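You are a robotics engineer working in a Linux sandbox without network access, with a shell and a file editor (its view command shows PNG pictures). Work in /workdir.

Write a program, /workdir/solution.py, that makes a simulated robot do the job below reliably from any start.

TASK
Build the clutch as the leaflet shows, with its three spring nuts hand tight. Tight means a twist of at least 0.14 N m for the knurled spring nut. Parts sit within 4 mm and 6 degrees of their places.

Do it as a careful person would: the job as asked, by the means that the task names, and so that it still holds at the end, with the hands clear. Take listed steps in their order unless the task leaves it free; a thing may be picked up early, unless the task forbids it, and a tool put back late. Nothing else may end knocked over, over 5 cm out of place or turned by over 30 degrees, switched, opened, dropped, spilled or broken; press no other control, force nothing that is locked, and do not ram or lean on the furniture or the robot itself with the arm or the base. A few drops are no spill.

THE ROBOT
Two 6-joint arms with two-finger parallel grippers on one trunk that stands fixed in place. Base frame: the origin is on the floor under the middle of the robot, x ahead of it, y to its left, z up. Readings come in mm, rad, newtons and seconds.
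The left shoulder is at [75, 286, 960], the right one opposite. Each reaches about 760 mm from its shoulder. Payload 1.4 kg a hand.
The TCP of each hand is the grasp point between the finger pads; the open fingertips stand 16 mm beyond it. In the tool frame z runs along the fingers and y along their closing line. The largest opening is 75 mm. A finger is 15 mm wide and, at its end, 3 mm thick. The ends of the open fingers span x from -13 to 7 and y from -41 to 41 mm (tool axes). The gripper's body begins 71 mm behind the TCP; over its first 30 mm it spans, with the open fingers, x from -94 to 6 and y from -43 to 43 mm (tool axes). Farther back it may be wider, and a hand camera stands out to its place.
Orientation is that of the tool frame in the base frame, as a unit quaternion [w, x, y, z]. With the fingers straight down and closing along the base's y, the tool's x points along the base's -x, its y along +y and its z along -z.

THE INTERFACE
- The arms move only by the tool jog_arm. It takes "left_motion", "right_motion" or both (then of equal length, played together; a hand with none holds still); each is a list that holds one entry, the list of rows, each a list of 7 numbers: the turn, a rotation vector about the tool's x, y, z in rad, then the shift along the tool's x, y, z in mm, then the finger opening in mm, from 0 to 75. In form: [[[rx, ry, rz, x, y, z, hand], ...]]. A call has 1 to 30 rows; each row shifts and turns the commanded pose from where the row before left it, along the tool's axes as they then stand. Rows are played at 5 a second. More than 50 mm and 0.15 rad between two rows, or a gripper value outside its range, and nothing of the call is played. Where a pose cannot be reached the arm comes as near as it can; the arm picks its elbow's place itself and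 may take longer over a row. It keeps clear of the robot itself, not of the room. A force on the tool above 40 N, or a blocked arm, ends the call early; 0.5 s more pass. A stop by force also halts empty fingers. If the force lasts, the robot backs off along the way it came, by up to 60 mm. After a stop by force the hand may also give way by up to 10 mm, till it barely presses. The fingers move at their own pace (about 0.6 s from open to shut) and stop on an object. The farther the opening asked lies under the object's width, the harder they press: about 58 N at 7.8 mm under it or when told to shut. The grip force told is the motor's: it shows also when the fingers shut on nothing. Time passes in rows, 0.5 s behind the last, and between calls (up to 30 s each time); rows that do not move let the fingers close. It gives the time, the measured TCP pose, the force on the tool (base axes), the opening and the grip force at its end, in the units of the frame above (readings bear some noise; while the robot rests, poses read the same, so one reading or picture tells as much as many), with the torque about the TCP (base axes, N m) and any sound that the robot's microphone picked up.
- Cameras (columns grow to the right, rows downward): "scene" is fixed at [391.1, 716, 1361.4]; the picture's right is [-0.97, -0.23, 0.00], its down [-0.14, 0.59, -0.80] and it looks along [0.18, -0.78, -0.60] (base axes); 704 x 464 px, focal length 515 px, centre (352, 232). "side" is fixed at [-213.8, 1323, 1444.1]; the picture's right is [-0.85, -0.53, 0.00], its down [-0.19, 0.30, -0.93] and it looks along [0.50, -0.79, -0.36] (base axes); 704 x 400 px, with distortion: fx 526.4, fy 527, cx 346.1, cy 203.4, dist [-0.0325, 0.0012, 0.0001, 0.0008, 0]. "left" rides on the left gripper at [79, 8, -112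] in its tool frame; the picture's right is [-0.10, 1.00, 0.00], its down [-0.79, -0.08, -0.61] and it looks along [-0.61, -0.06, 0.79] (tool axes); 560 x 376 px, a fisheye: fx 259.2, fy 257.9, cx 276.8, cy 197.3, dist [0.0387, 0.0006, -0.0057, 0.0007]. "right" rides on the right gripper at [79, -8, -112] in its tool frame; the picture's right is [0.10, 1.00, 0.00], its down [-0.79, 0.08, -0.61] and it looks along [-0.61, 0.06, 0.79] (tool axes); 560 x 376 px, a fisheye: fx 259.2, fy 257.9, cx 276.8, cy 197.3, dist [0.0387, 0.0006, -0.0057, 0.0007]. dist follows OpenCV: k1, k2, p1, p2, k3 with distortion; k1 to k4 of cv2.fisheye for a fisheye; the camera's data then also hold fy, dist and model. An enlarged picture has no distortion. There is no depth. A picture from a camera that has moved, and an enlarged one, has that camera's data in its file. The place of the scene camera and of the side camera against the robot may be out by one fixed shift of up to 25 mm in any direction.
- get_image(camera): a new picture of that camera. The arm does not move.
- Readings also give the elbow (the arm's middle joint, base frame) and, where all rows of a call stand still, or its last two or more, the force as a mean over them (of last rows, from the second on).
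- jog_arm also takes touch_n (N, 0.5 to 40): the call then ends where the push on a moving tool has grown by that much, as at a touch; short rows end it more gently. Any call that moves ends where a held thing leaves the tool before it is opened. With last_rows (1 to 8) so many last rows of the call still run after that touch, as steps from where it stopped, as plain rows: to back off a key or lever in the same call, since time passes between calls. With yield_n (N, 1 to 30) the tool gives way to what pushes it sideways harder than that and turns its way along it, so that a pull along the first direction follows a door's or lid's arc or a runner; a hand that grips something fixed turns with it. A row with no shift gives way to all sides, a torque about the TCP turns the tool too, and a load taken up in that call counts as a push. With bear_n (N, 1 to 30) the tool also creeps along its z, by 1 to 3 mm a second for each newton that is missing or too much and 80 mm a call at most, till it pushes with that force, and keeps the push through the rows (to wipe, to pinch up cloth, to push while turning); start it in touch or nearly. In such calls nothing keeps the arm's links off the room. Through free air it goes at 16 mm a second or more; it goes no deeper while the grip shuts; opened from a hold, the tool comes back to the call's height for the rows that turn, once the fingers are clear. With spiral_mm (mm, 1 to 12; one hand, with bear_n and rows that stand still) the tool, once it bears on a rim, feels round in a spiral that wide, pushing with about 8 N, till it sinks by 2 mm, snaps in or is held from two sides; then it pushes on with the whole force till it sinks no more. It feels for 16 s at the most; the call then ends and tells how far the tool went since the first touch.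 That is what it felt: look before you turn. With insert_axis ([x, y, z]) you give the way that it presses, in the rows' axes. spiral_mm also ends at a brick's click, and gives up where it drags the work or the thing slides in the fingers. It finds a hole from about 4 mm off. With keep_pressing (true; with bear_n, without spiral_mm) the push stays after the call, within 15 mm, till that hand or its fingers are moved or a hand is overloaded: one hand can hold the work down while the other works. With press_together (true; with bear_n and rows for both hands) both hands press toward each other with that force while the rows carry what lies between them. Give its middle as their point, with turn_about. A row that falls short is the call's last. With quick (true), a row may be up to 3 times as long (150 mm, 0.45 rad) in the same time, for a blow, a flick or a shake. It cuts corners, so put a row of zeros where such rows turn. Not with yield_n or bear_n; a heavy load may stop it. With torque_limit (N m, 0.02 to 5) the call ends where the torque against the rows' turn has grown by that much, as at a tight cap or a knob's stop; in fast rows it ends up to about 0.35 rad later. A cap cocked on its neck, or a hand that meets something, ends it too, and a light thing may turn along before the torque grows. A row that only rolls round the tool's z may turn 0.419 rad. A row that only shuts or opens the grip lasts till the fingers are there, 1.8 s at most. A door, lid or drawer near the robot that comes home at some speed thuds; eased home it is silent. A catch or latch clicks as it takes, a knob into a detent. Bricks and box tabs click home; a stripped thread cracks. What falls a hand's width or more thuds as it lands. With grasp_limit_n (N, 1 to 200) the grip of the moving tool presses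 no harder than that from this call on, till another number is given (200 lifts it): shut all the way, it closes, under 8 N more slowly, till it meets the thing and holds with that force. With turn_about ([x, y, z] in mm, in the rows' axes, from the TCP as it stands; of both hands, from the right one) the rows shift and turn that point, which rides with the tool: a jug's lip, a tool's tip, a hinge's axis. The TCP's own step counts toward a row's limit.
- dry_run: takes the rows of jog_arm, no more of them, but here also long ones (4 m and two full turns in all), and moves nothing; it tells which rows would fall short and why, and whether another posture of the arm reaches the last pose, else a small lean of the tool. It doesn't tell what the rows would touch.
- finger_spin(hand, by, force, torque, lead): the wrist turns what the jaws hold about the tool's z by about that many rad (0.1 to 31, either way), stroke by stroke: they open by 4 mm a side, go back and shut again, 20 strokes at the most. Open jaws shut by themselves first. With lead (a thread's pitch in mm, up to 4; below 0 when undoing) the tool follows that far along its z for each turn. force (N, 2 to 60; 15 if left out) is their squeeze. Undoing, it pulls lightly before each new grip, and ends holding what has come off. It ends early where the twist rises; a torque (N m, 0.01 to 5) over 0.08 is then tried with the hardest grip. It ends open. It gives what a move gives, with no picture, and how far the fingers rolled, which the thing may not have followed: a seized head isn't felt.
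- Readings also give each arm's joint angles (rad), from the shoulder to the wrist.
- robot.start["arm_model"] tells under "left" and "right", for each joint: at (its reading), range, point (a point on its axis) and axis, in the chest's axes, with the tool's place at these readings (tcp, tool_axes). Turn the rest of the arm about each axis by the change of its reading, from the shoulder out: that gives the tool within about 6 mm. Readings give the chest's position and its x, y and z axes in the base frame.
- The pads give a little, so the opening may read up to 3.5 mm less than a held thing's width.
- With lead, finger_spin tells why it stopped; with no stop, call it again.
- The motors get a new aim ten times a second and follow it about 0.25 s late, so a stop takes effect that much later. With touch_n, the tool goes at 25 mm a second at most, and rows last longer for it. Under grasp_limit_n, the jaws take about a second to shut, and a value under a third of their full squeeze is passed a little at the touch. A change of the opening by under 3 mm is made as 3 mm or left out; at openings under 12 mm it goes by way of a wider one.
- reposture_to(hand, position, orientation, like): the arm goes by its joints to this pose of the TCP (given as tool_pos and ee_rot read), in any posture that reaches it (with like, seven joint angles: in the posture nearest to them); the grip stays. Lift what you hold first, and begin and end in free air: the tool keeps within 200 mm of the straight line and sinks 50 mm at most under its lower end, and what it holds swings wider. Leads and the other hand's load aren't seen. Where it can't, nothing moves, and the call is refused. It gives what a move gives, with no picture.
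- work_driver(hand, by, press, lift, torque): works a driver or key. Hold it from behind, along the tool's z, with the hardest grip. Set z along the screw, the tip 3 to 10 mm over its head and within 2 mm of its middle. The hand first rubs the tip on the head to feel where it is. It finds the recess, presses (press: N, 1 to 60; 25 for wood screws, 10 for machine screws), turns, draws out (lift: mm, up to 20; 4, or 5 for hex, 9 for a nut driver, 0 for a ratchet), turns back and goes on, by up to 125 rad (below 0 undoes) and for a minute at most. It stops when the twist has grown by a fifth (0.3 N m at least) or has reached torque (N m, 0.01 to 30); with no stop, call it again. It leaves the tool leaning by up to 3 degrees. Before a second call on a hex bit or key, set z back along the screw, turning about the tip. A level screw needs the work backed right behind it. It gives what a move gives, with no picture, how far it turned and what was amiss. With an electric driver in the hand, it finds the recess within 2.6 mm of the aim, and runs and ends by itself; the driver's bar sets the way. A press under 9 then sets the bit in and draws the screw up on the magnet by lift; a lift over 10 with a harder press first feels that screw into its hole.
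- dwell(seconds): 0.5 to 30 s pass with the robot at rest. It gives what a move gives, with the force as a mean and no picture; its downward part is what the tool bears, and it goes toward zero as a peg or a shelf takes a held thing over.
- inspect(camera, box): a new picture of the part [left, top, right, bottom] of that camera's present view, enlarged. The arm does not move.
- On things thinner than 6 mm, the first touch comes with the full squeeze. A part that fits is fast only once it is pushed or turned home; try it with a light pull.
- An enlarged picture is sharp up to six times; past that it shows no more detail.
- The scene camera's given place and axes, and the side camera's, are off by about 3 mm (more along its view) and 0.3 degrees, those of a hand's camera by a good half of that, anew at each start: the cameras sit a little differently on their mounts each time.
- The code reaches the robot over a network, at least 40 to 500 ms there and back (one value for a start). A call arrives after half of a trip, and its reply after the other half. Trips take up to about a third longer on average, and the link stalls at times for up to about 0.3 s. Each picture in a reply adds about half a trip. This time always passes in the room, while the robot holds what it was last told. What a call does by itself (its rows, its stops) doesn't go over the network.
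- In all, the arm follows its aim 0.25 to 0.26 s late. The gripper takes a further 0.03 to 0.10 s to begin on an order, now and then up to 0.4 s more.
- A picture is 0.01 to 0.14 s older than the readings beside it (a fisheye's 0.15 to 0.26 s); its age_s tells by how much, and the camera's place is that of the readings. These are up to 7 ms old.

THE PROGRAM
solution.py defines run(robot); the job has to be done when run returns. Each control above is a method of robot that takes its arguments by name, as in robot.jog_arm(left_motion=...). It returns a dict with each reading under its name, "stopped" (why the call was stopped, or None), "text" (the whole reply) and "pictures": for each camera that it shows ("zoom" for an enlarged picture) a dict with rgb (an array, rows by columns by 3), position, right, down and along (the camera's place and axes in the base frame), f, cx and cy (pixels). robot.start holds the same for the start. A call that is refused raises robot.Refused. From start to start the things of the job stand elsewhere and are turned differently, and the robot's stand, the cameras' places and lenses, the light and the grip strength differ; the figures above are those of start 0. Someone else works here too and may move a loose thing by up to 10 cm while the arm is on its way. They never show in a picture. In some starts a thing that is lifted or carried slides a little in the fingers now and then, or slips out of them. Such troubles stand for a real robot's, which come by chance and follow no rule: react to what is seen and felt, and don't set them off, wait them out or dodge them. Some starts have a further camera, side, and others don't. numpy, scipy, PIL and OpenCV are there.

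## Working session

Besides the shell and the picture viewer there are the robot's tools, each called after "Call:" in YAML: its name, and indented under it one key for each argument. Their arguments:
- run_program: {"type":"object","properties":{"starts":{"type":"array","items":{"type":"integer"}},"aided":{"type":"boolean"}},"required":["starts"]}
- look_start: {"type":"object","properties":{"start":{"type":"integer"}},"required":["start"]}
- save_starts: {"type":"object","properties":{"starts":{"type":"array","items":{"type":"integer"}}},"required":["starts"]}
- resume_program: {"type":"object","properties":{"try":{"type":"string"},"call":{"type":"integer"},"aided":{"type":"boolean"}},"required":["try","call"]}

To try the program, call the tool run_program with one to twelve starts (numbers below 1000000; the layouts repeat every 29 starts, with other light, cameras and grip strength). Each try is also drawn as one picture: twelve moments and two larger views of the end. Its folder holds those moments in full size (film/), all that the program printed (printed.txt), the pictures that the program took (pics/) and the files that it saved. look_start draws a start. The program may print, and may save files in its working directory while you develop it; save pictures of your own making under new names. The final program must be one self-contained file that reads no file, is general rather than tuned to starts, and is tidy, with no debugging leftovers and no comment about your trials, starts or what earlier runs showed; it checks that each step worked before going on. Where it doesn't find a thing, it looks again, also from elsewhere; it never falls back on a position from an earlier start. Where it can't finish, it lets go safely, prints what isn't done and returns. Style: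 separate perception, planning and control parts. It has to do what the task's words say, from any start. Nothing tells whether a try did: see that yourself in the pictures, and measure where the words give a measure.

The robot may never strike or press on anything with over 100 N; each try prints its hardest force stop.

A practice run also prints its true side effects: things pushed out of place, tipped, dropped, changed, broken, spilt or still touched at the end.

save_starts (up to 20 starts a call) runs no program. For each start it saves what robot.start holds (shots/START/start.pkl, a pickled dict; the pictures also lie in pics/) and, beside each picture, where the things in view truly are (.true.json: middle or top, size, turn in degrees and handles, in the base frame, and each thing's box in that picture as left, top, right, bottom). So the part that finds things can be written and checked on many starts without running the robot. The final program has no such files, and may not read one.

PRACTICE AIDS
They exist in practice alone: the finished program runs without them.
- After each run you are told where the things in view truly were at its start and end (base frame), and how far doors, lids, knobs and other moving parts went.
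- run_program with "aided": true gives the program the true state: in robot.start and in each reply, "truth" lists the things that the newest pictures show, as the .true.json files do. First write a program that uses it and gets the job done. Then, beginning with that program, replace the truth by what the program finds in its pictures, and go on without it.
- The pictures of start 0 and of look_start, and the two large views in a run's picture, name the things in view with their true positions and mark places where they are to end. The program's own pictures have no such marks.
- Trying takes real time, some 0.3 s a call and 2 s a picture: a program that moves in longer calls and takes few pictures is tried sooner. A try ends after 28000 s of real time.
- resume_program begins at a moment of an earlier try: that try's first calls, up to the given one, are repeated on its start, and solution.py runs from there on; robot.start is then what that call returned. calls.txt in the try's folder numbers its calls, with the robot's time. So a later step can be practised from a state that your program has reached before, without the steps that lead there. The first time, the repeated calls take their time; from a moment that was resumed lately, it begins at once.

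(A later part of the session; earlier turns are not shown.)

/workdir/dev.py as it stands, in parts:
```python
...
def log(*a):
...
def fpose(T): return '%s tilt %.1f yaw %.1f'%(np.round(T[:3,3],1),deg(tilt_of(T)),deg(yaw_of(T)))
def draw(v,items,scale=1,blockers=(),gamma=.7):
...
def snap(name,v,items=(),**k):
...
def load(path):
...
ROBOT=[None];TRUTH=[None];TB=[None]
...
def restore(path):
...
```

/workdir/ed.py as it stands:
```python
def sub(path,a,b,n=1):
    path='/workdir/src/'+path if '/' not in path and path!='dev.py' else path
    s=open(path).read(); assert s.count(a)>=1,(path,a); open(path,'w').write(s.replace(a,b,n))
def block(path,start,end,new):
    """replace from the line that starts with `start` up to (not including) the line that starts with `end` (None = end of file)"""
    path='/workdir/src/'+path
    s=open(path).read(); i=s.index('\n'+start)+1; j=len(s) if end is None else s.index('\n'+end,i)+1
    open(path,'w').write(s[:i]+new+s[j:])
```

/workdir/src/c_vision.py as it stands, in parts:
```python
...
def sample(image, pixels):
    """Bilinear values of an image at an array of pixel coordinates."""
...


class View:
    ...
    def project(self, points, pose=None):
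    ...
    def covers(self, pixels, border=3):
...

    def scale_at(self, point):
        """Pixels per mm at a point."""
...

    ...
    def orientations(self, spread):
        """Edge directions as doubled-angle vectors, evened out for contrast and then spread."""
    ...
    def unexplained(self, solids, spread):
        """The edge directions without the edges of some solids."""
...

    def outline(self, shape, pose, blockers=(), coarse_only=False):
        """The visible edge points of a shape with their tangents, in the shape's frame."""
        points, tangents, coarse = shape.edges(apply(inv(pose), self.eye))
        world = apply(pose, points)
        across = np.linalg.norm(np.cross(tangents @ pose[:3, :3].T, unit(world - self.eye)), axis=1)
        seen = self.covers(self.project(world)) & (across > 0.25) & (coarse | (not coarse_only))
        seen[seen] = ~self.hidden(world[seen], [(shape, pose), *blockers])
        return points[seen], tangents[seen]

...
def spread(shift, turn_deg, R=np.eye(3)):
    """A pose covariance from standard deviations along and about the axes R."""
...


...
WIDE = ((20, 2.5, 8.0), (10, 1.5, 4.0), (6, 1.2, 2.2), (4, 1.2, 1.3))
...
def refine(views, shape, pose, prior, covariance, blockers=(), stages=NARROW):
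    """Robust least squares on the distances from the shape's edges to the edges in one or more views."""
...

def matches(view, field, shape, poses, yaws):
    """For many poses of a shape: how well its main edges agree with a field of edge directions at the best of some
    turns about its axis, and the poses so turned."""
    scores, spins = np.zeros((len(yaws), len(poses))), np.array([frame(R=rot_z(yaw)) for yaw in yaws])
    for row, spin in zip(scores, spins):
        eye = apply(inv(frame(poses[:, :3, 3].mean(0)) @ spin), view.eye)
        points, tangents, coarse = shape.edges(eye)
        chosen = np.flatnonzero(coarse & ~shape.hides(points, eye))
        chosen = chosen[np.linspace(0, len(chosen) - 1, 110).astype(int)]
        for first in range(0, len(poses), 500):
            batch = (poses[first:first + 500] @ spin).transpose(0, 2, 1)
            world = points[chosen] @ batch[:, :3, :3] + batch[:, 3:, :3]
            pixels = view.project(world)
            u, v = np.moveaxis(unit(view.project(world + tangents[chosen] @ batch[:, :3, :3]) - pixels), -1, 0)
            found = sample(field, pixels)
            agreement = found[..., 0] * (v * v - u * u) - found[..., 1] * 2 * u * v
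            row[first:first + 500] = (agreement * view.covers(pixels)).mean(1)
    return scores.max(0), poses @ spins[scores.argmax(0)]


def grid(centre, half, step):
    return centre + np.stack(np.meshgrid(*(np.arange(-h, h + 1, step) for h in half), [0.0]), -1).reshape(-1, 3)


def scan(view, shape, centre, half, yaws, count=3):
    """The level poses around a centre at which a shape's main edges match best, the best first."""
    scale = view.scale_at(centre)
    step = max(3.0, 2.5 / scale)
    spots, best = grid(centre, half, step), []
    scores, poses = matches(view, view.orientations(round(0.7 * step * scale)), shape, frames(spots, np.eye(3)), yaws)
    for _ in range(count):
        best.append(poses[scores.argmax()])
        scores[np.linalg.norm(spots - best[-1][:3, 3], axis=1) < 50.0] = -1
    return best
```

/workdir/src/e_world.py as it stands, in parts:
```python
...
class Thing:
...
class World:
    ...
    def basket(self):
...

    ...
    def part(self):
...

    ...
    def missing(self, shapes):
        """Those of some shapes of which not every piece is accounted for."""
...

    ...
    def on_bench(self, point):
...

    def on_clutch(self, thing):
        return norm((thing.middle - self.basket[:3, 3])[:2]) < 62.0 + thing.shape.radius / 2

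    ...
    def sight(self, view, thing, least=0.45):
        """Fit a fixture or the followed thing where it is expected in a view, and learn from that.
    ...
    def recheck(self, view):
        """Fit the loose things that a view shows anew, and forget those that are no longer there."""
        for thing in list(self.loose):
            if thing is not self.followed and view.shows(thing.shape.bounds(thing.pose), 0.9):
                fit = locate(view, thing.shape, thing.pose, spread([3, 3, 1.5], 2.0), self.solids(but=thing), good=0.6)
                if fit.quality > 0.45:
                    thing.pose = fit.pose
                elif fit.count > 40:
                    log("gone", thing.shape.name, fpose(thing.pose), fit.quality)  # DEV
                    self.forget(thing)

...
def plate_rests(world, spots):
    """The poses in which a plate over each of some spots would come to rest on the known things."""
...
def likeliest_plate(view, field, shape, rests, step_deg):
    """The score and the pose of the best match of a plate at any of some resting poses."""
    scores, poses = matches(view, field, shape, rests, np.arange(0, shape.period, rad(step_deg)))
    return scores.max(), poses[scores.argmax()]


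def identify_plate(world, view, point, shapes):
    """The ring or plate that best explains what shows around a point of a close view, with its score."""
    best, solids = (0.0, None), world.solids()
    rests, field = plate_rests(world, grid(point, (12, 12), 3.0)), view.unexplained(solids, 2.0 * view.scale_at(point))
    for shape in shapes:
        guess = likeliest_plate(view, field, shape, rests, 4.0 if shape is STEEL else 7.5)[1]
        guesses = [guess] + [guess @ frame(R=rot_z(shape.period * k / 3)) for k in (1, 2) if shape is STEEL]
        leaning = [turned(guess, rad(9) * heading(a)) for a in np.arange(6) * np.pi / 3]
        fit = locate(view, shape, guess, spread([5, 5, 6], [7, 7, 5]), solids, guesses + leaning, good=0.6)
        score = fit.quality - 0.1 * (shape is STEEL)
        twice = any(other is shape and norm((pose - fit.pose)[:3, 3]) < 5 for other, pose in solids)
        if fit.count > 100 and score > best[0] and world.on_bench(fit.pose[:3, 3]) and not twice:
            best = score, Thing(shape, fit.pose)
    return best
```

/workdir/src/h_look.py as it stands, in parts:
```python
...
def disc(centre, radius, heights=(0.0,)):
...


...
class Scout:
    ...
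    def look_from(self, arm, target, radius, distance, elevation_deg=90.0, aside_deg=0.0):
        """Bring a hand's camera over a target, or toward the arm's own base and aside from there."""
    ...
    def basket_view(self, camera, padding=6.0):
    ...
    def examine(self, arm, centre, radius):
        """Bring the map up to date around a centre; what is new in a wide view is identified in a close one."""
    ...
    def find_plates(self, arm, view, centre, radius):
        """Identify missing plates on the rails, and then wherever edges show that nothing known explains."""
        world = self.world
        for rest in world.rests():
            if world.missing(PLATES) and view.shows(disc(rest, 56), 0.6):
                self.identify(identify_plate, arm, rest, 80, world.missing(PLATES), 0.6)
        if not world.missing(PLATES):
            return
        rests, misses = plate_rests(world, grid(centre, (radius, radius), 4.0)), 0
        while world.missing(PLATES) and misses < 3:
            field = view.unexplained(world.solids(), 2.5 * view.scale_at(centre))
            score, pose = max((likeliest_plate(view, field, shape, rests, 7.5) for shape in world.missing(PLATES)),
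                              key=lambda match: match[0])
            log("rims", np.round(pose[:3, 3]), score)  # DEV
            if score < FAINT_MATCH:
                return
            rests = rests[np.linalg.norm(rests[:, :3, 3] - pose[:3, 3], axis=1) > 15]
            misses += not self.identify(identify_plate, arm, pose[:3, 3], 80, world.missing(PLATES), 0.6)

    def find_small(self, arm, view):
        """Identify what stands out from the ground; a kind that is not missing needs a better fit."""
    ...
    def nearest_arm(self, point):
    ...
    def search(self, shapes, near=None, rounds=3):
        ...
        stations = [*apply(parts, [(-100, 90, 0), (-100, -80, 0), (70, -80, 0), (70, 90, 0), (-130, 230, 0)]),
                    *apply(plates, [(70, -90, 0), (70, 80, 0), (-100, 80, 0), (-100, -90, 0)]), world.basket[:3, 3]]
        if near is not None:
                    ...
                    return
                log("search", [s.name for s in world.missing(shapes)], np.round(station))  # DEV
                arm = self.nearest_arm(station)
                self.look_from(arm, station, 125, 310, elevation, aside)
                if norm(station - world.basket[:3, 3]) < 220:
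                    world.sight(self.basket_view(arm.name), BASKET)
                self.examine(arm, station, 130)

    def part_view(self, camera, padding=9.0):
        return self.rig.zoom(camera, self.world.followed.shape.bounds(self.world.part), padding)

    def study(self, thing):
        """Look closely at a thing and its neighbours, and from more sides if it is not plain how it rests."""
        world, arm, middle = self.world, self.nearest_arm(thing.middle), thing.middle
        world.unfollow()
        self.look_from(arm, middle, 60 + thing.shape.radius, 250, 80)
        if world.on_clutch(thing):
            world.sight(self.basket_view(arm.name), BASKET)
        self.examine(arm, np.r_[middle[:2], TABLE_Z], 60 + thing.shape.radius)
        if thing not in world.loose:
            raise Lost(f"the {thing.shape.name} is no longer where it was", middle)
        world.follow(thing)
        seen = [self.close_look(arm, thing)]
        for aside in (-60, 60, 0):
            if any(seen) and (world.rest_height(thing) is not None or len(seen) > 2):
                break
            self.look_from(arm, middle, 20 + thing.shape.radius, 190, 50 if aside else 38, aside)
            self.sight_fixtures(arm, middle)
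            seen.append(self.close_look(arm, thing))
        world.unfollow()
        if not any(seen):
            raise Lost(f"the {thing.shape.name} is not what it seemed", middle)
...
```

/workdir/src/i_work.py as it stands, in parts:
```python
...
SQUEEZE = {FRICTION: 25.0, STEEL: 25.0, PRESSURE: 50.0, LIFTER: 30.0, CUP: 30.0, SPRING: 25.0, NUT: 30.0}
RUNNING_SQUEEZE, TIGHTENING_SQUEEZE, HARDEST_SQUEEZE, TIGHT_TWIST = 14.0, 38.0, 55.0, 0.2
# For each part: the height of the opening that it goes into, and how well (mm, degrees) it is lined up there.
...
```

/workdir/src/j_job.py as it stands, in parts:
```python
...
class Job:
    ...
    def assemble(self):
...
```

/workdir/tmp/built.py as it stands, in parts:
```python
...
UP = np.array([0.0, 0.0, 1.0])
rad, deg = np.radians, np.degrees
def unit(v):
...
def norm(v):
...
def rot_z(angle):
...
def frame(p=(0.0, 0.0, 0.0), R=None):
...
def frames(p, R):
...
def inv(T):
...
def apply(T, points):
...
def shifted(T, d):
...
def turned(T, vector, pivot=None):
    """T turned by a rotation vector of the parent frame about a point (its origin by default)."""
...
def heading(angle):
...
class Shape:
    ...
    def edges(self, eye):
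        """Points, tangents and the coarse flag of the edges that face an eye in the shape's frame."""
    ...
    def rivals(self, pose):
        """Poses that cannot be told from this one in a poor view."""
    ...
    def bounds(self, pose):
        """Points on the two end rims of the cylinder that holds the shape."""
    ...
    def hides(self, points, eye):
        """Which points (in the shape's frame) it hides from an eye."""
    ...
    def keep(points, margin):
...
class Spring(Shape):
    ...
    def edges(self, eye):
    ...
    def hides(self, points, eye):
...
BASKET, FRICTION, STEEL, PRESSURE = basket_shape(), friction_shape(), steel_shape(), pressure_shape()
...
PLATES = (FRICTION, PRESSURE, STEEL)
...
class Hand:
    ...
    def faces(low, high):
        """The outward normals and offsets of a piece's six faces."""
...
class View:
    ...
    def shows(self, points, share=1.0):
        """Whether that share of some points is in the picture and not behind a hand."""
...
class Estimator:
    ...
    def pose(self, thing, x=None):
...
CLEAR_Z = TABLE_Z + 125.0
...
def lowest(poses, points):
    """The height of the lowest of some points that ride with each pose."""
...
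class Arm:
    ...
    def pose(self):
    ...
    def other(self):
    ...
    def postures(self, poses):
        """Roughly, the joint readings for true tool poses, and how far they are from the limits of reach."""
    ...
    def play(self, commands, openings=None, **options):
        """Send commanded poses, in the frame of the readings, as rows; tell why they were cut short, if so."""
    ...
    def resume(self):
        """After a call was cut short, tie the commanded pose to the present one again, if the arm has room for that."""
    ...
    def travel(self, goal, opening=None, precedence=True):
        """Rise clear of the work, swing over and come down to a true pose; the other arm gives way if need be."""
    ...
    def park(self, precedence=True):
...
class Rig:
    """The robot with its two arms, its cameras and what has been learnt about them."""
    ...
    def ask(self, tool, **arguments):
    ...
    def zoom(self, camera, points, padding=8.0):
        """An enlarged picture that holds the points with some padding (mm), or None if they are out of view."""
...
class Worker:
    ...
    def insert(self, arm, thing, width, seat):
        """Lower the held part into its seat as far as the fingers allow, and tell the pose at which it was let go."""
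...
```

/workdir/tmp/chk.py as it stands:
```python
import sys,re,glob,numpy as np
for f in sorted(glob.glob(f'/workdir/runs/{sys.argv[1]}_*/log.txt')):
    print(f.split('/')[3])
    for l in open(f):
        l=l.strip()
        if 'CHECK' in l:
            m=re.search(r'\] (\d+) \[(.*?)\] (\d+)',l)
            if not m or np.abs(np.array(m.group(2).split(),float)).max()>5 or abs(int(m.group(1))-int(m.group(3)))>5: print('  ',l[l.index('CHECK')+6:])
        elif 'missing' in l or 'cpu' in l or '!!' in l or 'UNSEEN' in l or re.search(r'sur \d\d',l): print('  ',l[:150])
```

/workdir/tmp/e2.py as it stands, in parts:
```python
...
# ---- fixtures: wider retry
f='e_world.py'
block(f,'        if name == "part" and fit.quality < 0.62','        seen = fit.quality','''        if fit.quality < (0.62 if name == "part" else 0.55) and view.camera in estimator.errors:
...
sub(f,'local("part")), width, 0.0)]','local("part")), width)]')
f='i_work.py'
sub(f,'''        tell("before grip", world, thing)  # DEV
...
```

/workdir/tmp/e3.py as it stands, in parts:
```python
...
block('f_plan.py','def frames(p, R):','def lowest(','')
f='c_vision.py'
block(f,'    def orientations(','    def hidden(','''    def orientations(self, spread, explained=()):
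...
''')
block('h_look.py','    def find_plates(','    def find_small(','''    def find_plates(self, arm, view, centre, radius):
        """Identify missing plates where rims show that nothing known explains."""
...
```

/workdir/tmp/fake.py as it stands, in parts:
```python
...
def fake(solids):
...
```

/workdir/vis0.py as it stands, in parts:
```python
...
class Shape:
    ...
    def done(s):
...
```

```bash
cd /workdir && cat > /tmp/e1.py <<'EOF'
from ed import *
sub('i_work.py','14.0, 38.0, 55.0, 0.2','14.0, 45.0, 55.0, 0.2')
block('c_vision.py','def matches(view','def grid(','''def matches(looks, shape, poses, yaws):
    """For many poses of a shape: how well its main edges agree with the edge directions in some views, at the best
    of some turns about its axis; and the poses so turned. A view from edge-on counts for nothing."""
    scores, spins = np.zeros((len(yaws), len(poses))), np.array([frame(R=rot_z(yaw)) for yaw in yaws])
    for (view, field), (row, spin) in itertools.product(looks, zip(scores, spins)):
        eye = apply(inv(frame(poses[:, :3, 3].mean(0)) @ spin), view.eye)
        points, tangents, coarse = shape.edges(eye)
        chosen = np.flatnonzero(coarse & ~shape.hides(points, eye))
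        chosen = chosen[np.linspace(0, len(chosen) - 1, 110).astype(int)]
        for first in range(0, len(poses), 500):
            batch = (poses[first:first + 500] @ spin).transpose(0, 2, 1)
            world = points[chosen] @ batch[:, :3, :3] + batch[:, 3:, :3]
            pixels = view.project(world)
            u, v = np.moveaxis(unit(view.project(world + tangents[chosen] @ batch[:, :3, :3]) - pixels), -1, 0)
            found = sample(field, pixels)
            agreement = (found[..., 0] * (v * v - u * u) - found[..., 1] * 2 * u * v) * view.covers(pixels)
            facing = (unit(view.eye - batch[:, 3, :3]) * batch[:, 2, :3]).sum(1)
            row[first:first + 500] += agreement.mean(1) * np.minimum(np.abs(facing) / 0.4, 1.0) / len(looks)
    return scores.max(0), poses @ spins[scores.argmax(0)]


''')
sub('c_vision.py','''    scores, poses = matches(view, view.orientations(round(0.7 * step * scale)), shape, frames(spots, np.eye(3)), yaws)
    for _ in range(count):
        best.append(poses[scores.argmax()])
        scores[np.linalg.norm(spots - best[-1][:3, 3], axis=1) < 50.0] = -1
    return best''','''    looks = [(view, view.orientations(round(0.7 * step * scale)))]
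    return peaks(*matches(looks, shape, frames(grid(centre, half, step), np.eye(3)), yaws), count, 50.0)''')
sub('c_vision.py','''    spots, best = grid(centre, half, step), []
''','')
sub('c_vision.py','''def scan(view''','''def peaks(scores, poses, count, spacing):
    """The best of some scored poses that are a spacing apart, the best first."""
    best = []
    for _ in range(count):
        best.append(poses[scores.argmax()])
        scores = np.where(np.linalg.norm(poses[:, :3, 3] - best[-1][:3, 3], axis=1) < spacing, -1.0, scores)
    return best


def scan(view''')
sub('e_world.py','matches(view, field, shape, rests,','matches([(view, field)], shape, rests,')
open('/workdir/src/e_world.py','a').write('''

def fallen_plate(world, views, centre, radius, shape):
    """The best fit of a ring or plate that lies or leans somewhere around a centre, in views from several sides."""
    solids, rests = world.solids(), plate_rests(world, grid(centre, (radius, radius), 4.0))
    looks = [(view, view.unexplained(solids, 2.5 * view.scale_at(centre))) for view in views]

    def best_fit(guesses):
        fits = (refine(views, shape, guess, guess, spread([5, 5, 6], 7.0), solids, WIDE) for guess in guesses)
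        return max(fits, key=lambda fit: fit.quality * min(fit.count / 300, 1.0))
    fit = best_fit(peaks(*matches(looks, shape, rests, np.arange(0, shape.period, rad(7.5))), 12, 7.0))
    for _ in range(2):
        leaning = [turned(fit.pose, rad(8) * heading(a)) for a in np.arange(6) * np.pi / 3]
        fit = best_fit([fit.pose] + leaning + shape.rivals(fit.pose))
    return fit
''')
sub('h_look.py','''                log("search", [s.name for s in world.missing(shapes)], np.round(station))  # DEV
                arm = self.nearest_arm(station)
                self.look_from(arm, station, 125, 310, elevation, aside)
                if norm(station - world.basket[:3, 3]) < 220:
                    world.sight(self.basket_view(arm.name), BASKET)
                self.examine(arm, station, 130)
''','''                log("search", [s.name for s in world.missing(shapes)], np.round(station))  # DEV
                if station is basket:
                    self.search_basket(aside / 3)
                else:
                    self.search_from(self.nearest_arm(station), station, elevation, aside)

    def search_from(self, arm, station, elevation_deg, aside_deg):
        self.look_from(arm, station, 125, 310, elevation_deg, aside_deg)
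        if norm(station - self.world.basket[:3, 3]) < 220:
            self.world.sight(self.basket_view(arm.name), BASKET)
        self.examine(arm, station, 130)

    def search_basket(self, aside_deg):
        """Look on and around the basket from both sides and from the front, as it hides what lies behind it."""
        world, views, centre = self.world, [], self.world.basket[:3, 3]
        for arm, aside in ((self.rig.arms["left"], -45), (self.rig.arms["right"], 45), (self.nearest_arm(centre), 0)):
            arm.other.park()
            self.look_from(arm, centre + 30 * UP, 135, 330, 55, aside + aside_deg)
            view = self.rig.zoom(arm.name, disc(centre, 150, (0, 70)), 0)
            if world.sight(view, BASKET):
                views.append(view)
                if not world.missing(PLATES):
                    self.find_small(arm, view)
        for shape in world.missing(PLATES) if views else []:
            fit = fallen_plate(world, views, centre, 124, shape)
            [keep(f"fallen{CALLS[0]:03d}_{i}", v, solids=[(s.name, p) for s, p in world.solids()], shape=shape.name, truth=TRUTH[0]) for i, v in enumerate(views)]  # DEV
            log("fallen", [snap("fallen", v, [(shape, fit.pose)], blockers=world.solids()) for v in views], shape.name, fit.quality, fit.count, fpose(fit.pose))  # DEV
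            if fit.quality > 0.52 and fit.count > 200 and not world.taken(shape, fit.pose):
                world.loose.append(Thing(shape, fit.pose))
''')
sub('h_look.py','''        world = self.world
        parts, plates = (''','''        world, basket = self.world, self.world.basket[:3, 3]
        parts, plates = (''')
sub('h_look.py','''(-100, -90, 0)]), world.basket[:3, 3]]''','''(-100, -90, 0)]), basket]''')
sub('e_world.py','''        twice = any(other is shape and norm((pose - fit.pose)[:3, 3]) < 5 for other, pose in solids)
        if fit.count > 100 and score > best[0] and world.on_bench(fit.pose[:3, 3]) and not twice:''','''        if fit.count > 100 and score > best[0] and world.on_bench(fit.pose[:3, 3]) and not world.taken(shape, fit.pose):''')
sub('e_world.py','''    def on_clutch(self''','''    def taken(self, shape, pose):
        """Whether a piece of a shape is already known to be at a pose."""
        return any(other is shape and norm((known - pose)[:3, 3]) < 5 for other, known in self.solids())

    def on_clutch(self''')
EOF
PYTHONPATH=. python3 /tmp/e1.py; python3 chk.py | grep -v ' top '; sed -n '/^def matches/,/^def grid/p' src/c_vision.py | tail -5; cat tmp/se.py | head -20; ls runs/029_start907/dbg | wc -l
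```

```text
            row[first:first + 500] += agreement.mean(1) * np.minimum(np.abs(facing) / 0.4, 1.0) / len(looks)
    return scores.max(0), poses @ spins[scores.argmax(0)]


def grid(centre, half, step):
import sys,glob;sys.path.insert(0,'/workdir/tmp')
from fake import *
import copy
def views_of(p):
    v,e=load(p);vs=[v]
    for cam,png,pose,focal,centre in e['others']:
        w=copy.copy(v);w.cache={};w.camera=cam;w.rgb=cv2.imdecode(png,1);w.pose=pose;w.focal=focal;w.centre=centre;w.size=np.array(w.rgb.shape[1::-1]);vs.append(w)
    return vs,e
if __name__=='__main__':
  for d in sys.argv[1:]:
    o=[]
    for p in sorted(glob.glob(d+'/views/seated[1-4]_*.pkl')):
        vs,e=views_of(p);S=[(SH[n],T) for n,T in e['solids']];sh=SH[e['shape']];B=e['basket']
        k=[i for i,(s,T) in enumerate(S) if s in(FRICTION,STEEL) and norm((T-B)[:2,3])<5];k=max(k,key=lambda i:S[i][1][2,3])
        cov=spread([1.5,1.5,2],[2.5,2.5,2]);g=B@e['guesses'][0]
        own=refine(vs,sh,g,g,cov,S,WIDE);below=refine(vs,S[k][0],S[k][1],S[k][1],cov,S[:k]+S[k+1:],WIDE)
        o.append('%s %.2f/%.2f'%(sh.name[0],own.quality,below.quality))
    print(d[5:],' '.join(o))
522
```

```bash
cd /workdir && cat > /tmp/e2.py <<'EOF'
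from ed import *
sub('e_world.py','''            if thing is not self.followed and view.shows(thing.shape.bounds(thing.pose), 0.9):''','''            edge_on = thing.shape in PLATES and abs(unit(view.eye - thing.middle) @ thing.pose[:3, 2]) < 0.35
            if thing is not self.followed and not edge_on and view.shows(thing.shape.bounds(thing.pose), 0.9):''')
EOF
PYTHONPATH=. python3 /tmp/e2.py
cat > tmp/main_solution.py <<'EOF'
import sys; sys.path.insert(0,'/workdir'); sys.path.insert(0,'/workdir/src')
import j_job,dev,time,traceback,os
from j_job import *
class Stop(Exception):pass
def harness(n):
    """practice only: lets each ring fall once somewhere between its tray and the basket"""
    rng=np.random.default_rng(n);insert=Worker.insert;done=set();last=[0];ask=Rig.ask
    def wrapped(self,arm,thing,width,seat):
        k=len(self.world.built)
        if k not in done:
            done.add(k);B=self.world.basket[:3,3];away=(self.world.part[:3,3]-B)*[1,1,0]
            r=rng.uniform(35,125) if rng.random()<.65 else rng.uniform(125,norm(away))
            goal=shifted(arm.pose,(B+r*rot_z(rng.normal(0,.2))@unit(away)-self.world.part[:3,3])*[1,1,0])
            goal=shifted(goal,(CLEAR_Z-lowest(goal,arm.outline))*UP)
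            if arm.postures(goal)[1]>.05:
                arm.travel(goal);dev.log('TROUBLE (harness drop) r=%.0f'%r);last[0]=dev.CLOCK[0]
                try:arm.play([arm.command]*7,[arm.gap+12]*3+[0.]*4)
                finally:
                    dev.CALLS[0]+=1;t=min((t for t in dev.ROBOT[0].get_image(camera='scene')['truth'] if t['name']==thing.shape.name),key=lambda t:norm((t['centre']-self.world.part[:3,3])[:2])+50*(norm((t['centre']-B)[:2])<4))
                    dev.log('FELL',np.round(t['centre']-B),'tilt',t['tilt'],t['centre'])
        return insert(self,arm,thing,width,seat)
    def ask2(s,*a,**k):
        if dev.CLOCK[0]>last[0]+450:raise Stop('GAVE UP harness timeout')
        return ask(s,*a,**k)
    Worker.insert=wrapped;Rig.ask=ask2;fit=Job.fit_next
    def fit2(s):
        if len(s.world.built)>=5:raise Stop('rings done')
        fit(s)
    Job.fit_next=fit2
def run(robot):
    dev.ROBOT[0]=robot;dev.TRUTH[0]=robot.start.get('truth');n=int(os.getcwd().split('start')[-1])
    if 900<=n<1000:harness(n)
    try:
        if 'arm_model' in robot.start: j_job.run(robot)
        else:
            job=dev.restore(open('/workdir/tmp/resume.txt').read().strip())
            dev.log('RESUMED',dev.CLOCK[0],robot.start['clock'])
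            job.assemble()
    except Stop as e: dev.log(e)
    except Exception: dev.log('CRASH',traceback.format_exc())
    dev.log('END cpu',time.process_time(),'rss',__import__('resource').getrusage(0).ru_maxrss>>10)
EOF
cat > tmp/fall.py <<'EOF'
import sys,glob,time;sys.path.insert(0,'/workdir/tmp')
from se import *
from j_job import *
import dev
# quick check of fallen_plate on saved wide views near the basket
vs=[]
for n in (255,262,302,309,351,358):
    v,e=load(f'runs/029_start907/views/{n}_wide.pkl');B=dict(e['solids'])[BASKET.name]
    print(n,v.camera,np.round(e['centre']-B[:3,3]),np.round(v.eye-B[:3,3]));vs.append(v)
w=fake(e['solids']);t=time.time();use=vs[1::2]
f=fallen_plate(w,use,B[:3,3],124,FRICTION if w.missing([FRICTION]) else STEEL);print(w.missing(PLATES)[0].name,time.time()-t,f.quality,f.count,fpose(f.pose),f.pose[:3,3]-B[:3,3])
cv2.imwrite('tmp/o.png',np.hstack([cv2.resize(dev.draw(v,[(w.missing(PLATES)[0],f.pose)],blockers=w.solids()),(420,420)) for v in use]))
EOF
python3 tmp/fall.py
```

```text
255 right [0. 0. 0.] [-147. -142.  241.]
262 right [ 0.  0. -0.] [-146. -141.  239.]
302 right [0. 0. 0.] [-112. -195.  221.]
309 right [ 0.  0. -0.] [-112. -194.  221.]
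351 right [ 0.  0. -0.] [-223.   -3.  222.]
358 right [ 0.  0. -0.] [-222.   -2.  222.]
friction plate 4.0325164794921875 0.6971609738812775 484 [699.7  21.1 760.5] tilt 33.6 yaw -2.4 [117.75  23.93  20.46]
```

View /workdir/tmp/o.png

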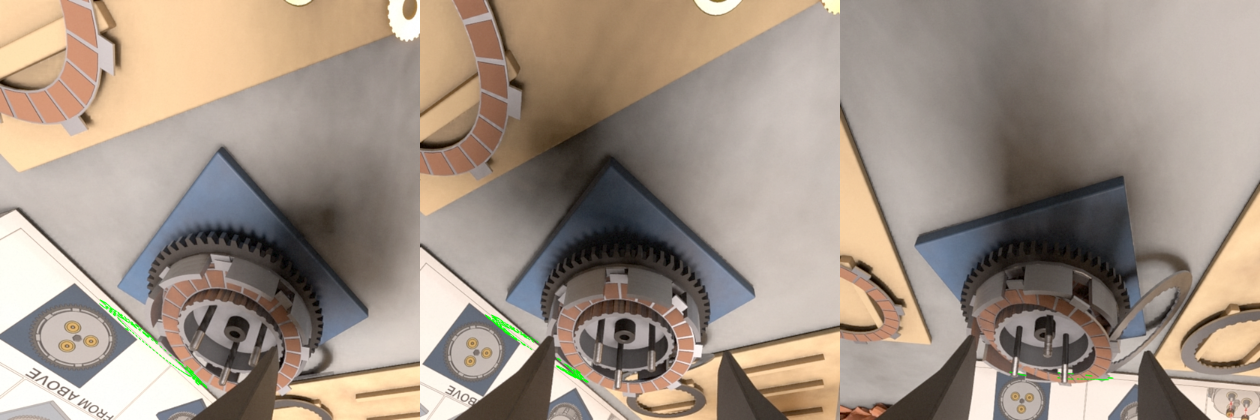

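```bash
cd /workdir && cat > /tmp/e2.py <<'EOF'
from ed import *
sub('e_world.py','''            edge_on = thing.shape in PLATES and abs(unit(view.eye - thing.middle) @ thing.pose[:3, 2]) < 0.35
''','''            edge_on = thing.shape in PLATES and not view.faces(thing.pose)
''')
sub('c_vision.py','''    def outline(self, shape''','''    def faces(self, pose):
        """Whether a flat thing at a pose shows its upper face rather than its edge."""
        return unit(self.eye - pose[:3, 3]) @ pose[:3, 2] > 0.35

    def outline(self, shape''')
sub('e_world.py','''    def best_fit(guesses):
        fits = (refine(views, shape, guess, guess, spread([5, 5, 6], 7.0), solids, WIDE) for guess in guesses)
        return max(fits, key=lambda fit: fit.quality * min(fit.count / 300, 1.0))
''','''    def best_fit(guesses):
        fits = (refine([view for view in views if view.faces(guess)], shape, guess, guess, spread(5.0, 7.0), solids, WIDE)
                for guess in guesses)
        return max(fits, key=lambda fit: fit.quality * min(fit.count / 250, 1.0))
''')
sub('e_world.py','''        if fit.count > 100 and score > best[0] and world.on_bench(fit.pose[:3, 3]) and not world.taken(shape, fit.pose):''',
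'''        likely = view.faces(fit.pose) and world.on_bench(fit.pose[:3, 3]) and not world.taken(shape, fit.pose)
        if likely and fit.count > 100 and score > best[0]:''')
sub('h_look.py','fit.count > 200 and','fit.count > 150 and')
EOF
PYTHONPATH=. python3 /tmp/e2.py; grep -n "TROUBLE\|CHECKP\|TRUTH seated" runs/029_start907/log.txt | cut -c1-150 | head -12
cat > tmp/fall.py <<'EOF'
import sys,glob,time;sys.path.insert(0,'/workdir/tmp')
from se import *
from j_job import *
import dev
ims=[]
for run,lo,hi,shape in(('907',250,400,STEEL),('907',250,400,FRICTION),('906',225,330,FRICTION)):
  vs=[]
  for p in sorted(glob.glob(f'runs/029_start{run}/views/*_wide.pkl')):
    n=int(p.split('/')[-1][:3])
    if lo<n<hi:
      v,e=load(p);B=dict(e['solids'])[BASKET.name]
      if norm(e['centre']-B[:3,3])<215:vs.append(v);E=e
  S=[(k,T) for k,T in E['solids'] if not(k==STEEL.name and norm((T-B)[:2,3])<8 and run=='907')]
  w=fake(S);t=time.time()
  f=fallen_plate(w,vs,B[:3,3],124,shape);print(len(vs),time.time()-t,f.quality,f.count,fpose(f.pose),f.pose[:3,3]-B[:3,3])
  v=max(vs,key=lambda v:v.faces(f.pose)*len(v.outline(shape,f.pose,w.solids())[0]))
  ims.append(cv2.resize(dev.draw(v,[(shape,f.pose)],blockers=w.solids()),(420,420)))
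cv2.imwrite('tmp/o.png',np.hstack(ims))
EOF
python3 tmp/fall.py
```

```text
81: 107 c62 CHECKPOINT 0
99: 152 c86 TROUBLE (harness drop)
114: 170 c99   TRUTH seated (array([ 48. , 176. , -21.5]), 'tilt', 0, 'believed 0', 'z', [760.0, 763.0], 'yaw', -124.0)
115: 170 c99 TROUBLE the friction plate is not in its seat 
195: 265 c170   TRUTH seated (array([ 1. , -1. ,  0.5]), 'tilt', 0, 'believed 0', 'z', [782.0, 785.0], 'yaw', -157.0)
196: 265 c170 CHECKPOINT 1
213: 293 c187 TROUBLE (harness drop)
219: 303 c194   TRUTH seated (array([ 3., 85., -8.]), 'tilt', 42, 'believed 0', 'z', [736.0, 820.0], 'yaw', -174.0)
220: 303 c194 CHECKPOINT 2
273: 373 c251   TRUTH seated (array([ 1. , -1. , -4.5]), 'tilt', 0, 'believed 0', 'z', [782.0, 785.0], 'yaw', -157.0)
274: 373 c251 TROUBLE the friction plate is not in its seat 
529: 686 c442 TROUBLE the right arm was stopped 
16 6.438015699386597 0.7256389306682393 502 [583.   82.8 775.8] tilt 41.2 yaw -2.1 [ 0.97 85.82 35.78]
16 8.598956823348999 0.31859254518867935 955 [680.6 -21.6 780.1] tilt 39.0 yaw 8.3 [ 98.57 -18.62  40.15]
15 10.186969757080078 0.4131404613560358 5558 [542.1 -16.1 802.7] tilt 39.8 yaw 33.5 [-52.06  40.51  62.71]
```

View /workdir/tmp/o.png

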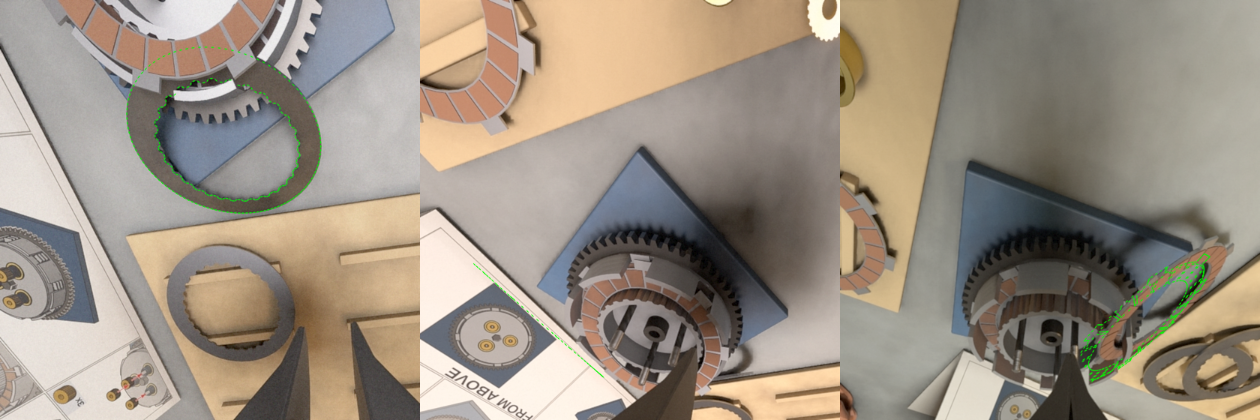

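```bash
cd /workdir && python3 chk.py | grep -v ' top '; python3 build.py | tail -1; cp tmp/main_solution.py solution.py
```

```text
2926 lines; longest 138 ; over 125: 10
```

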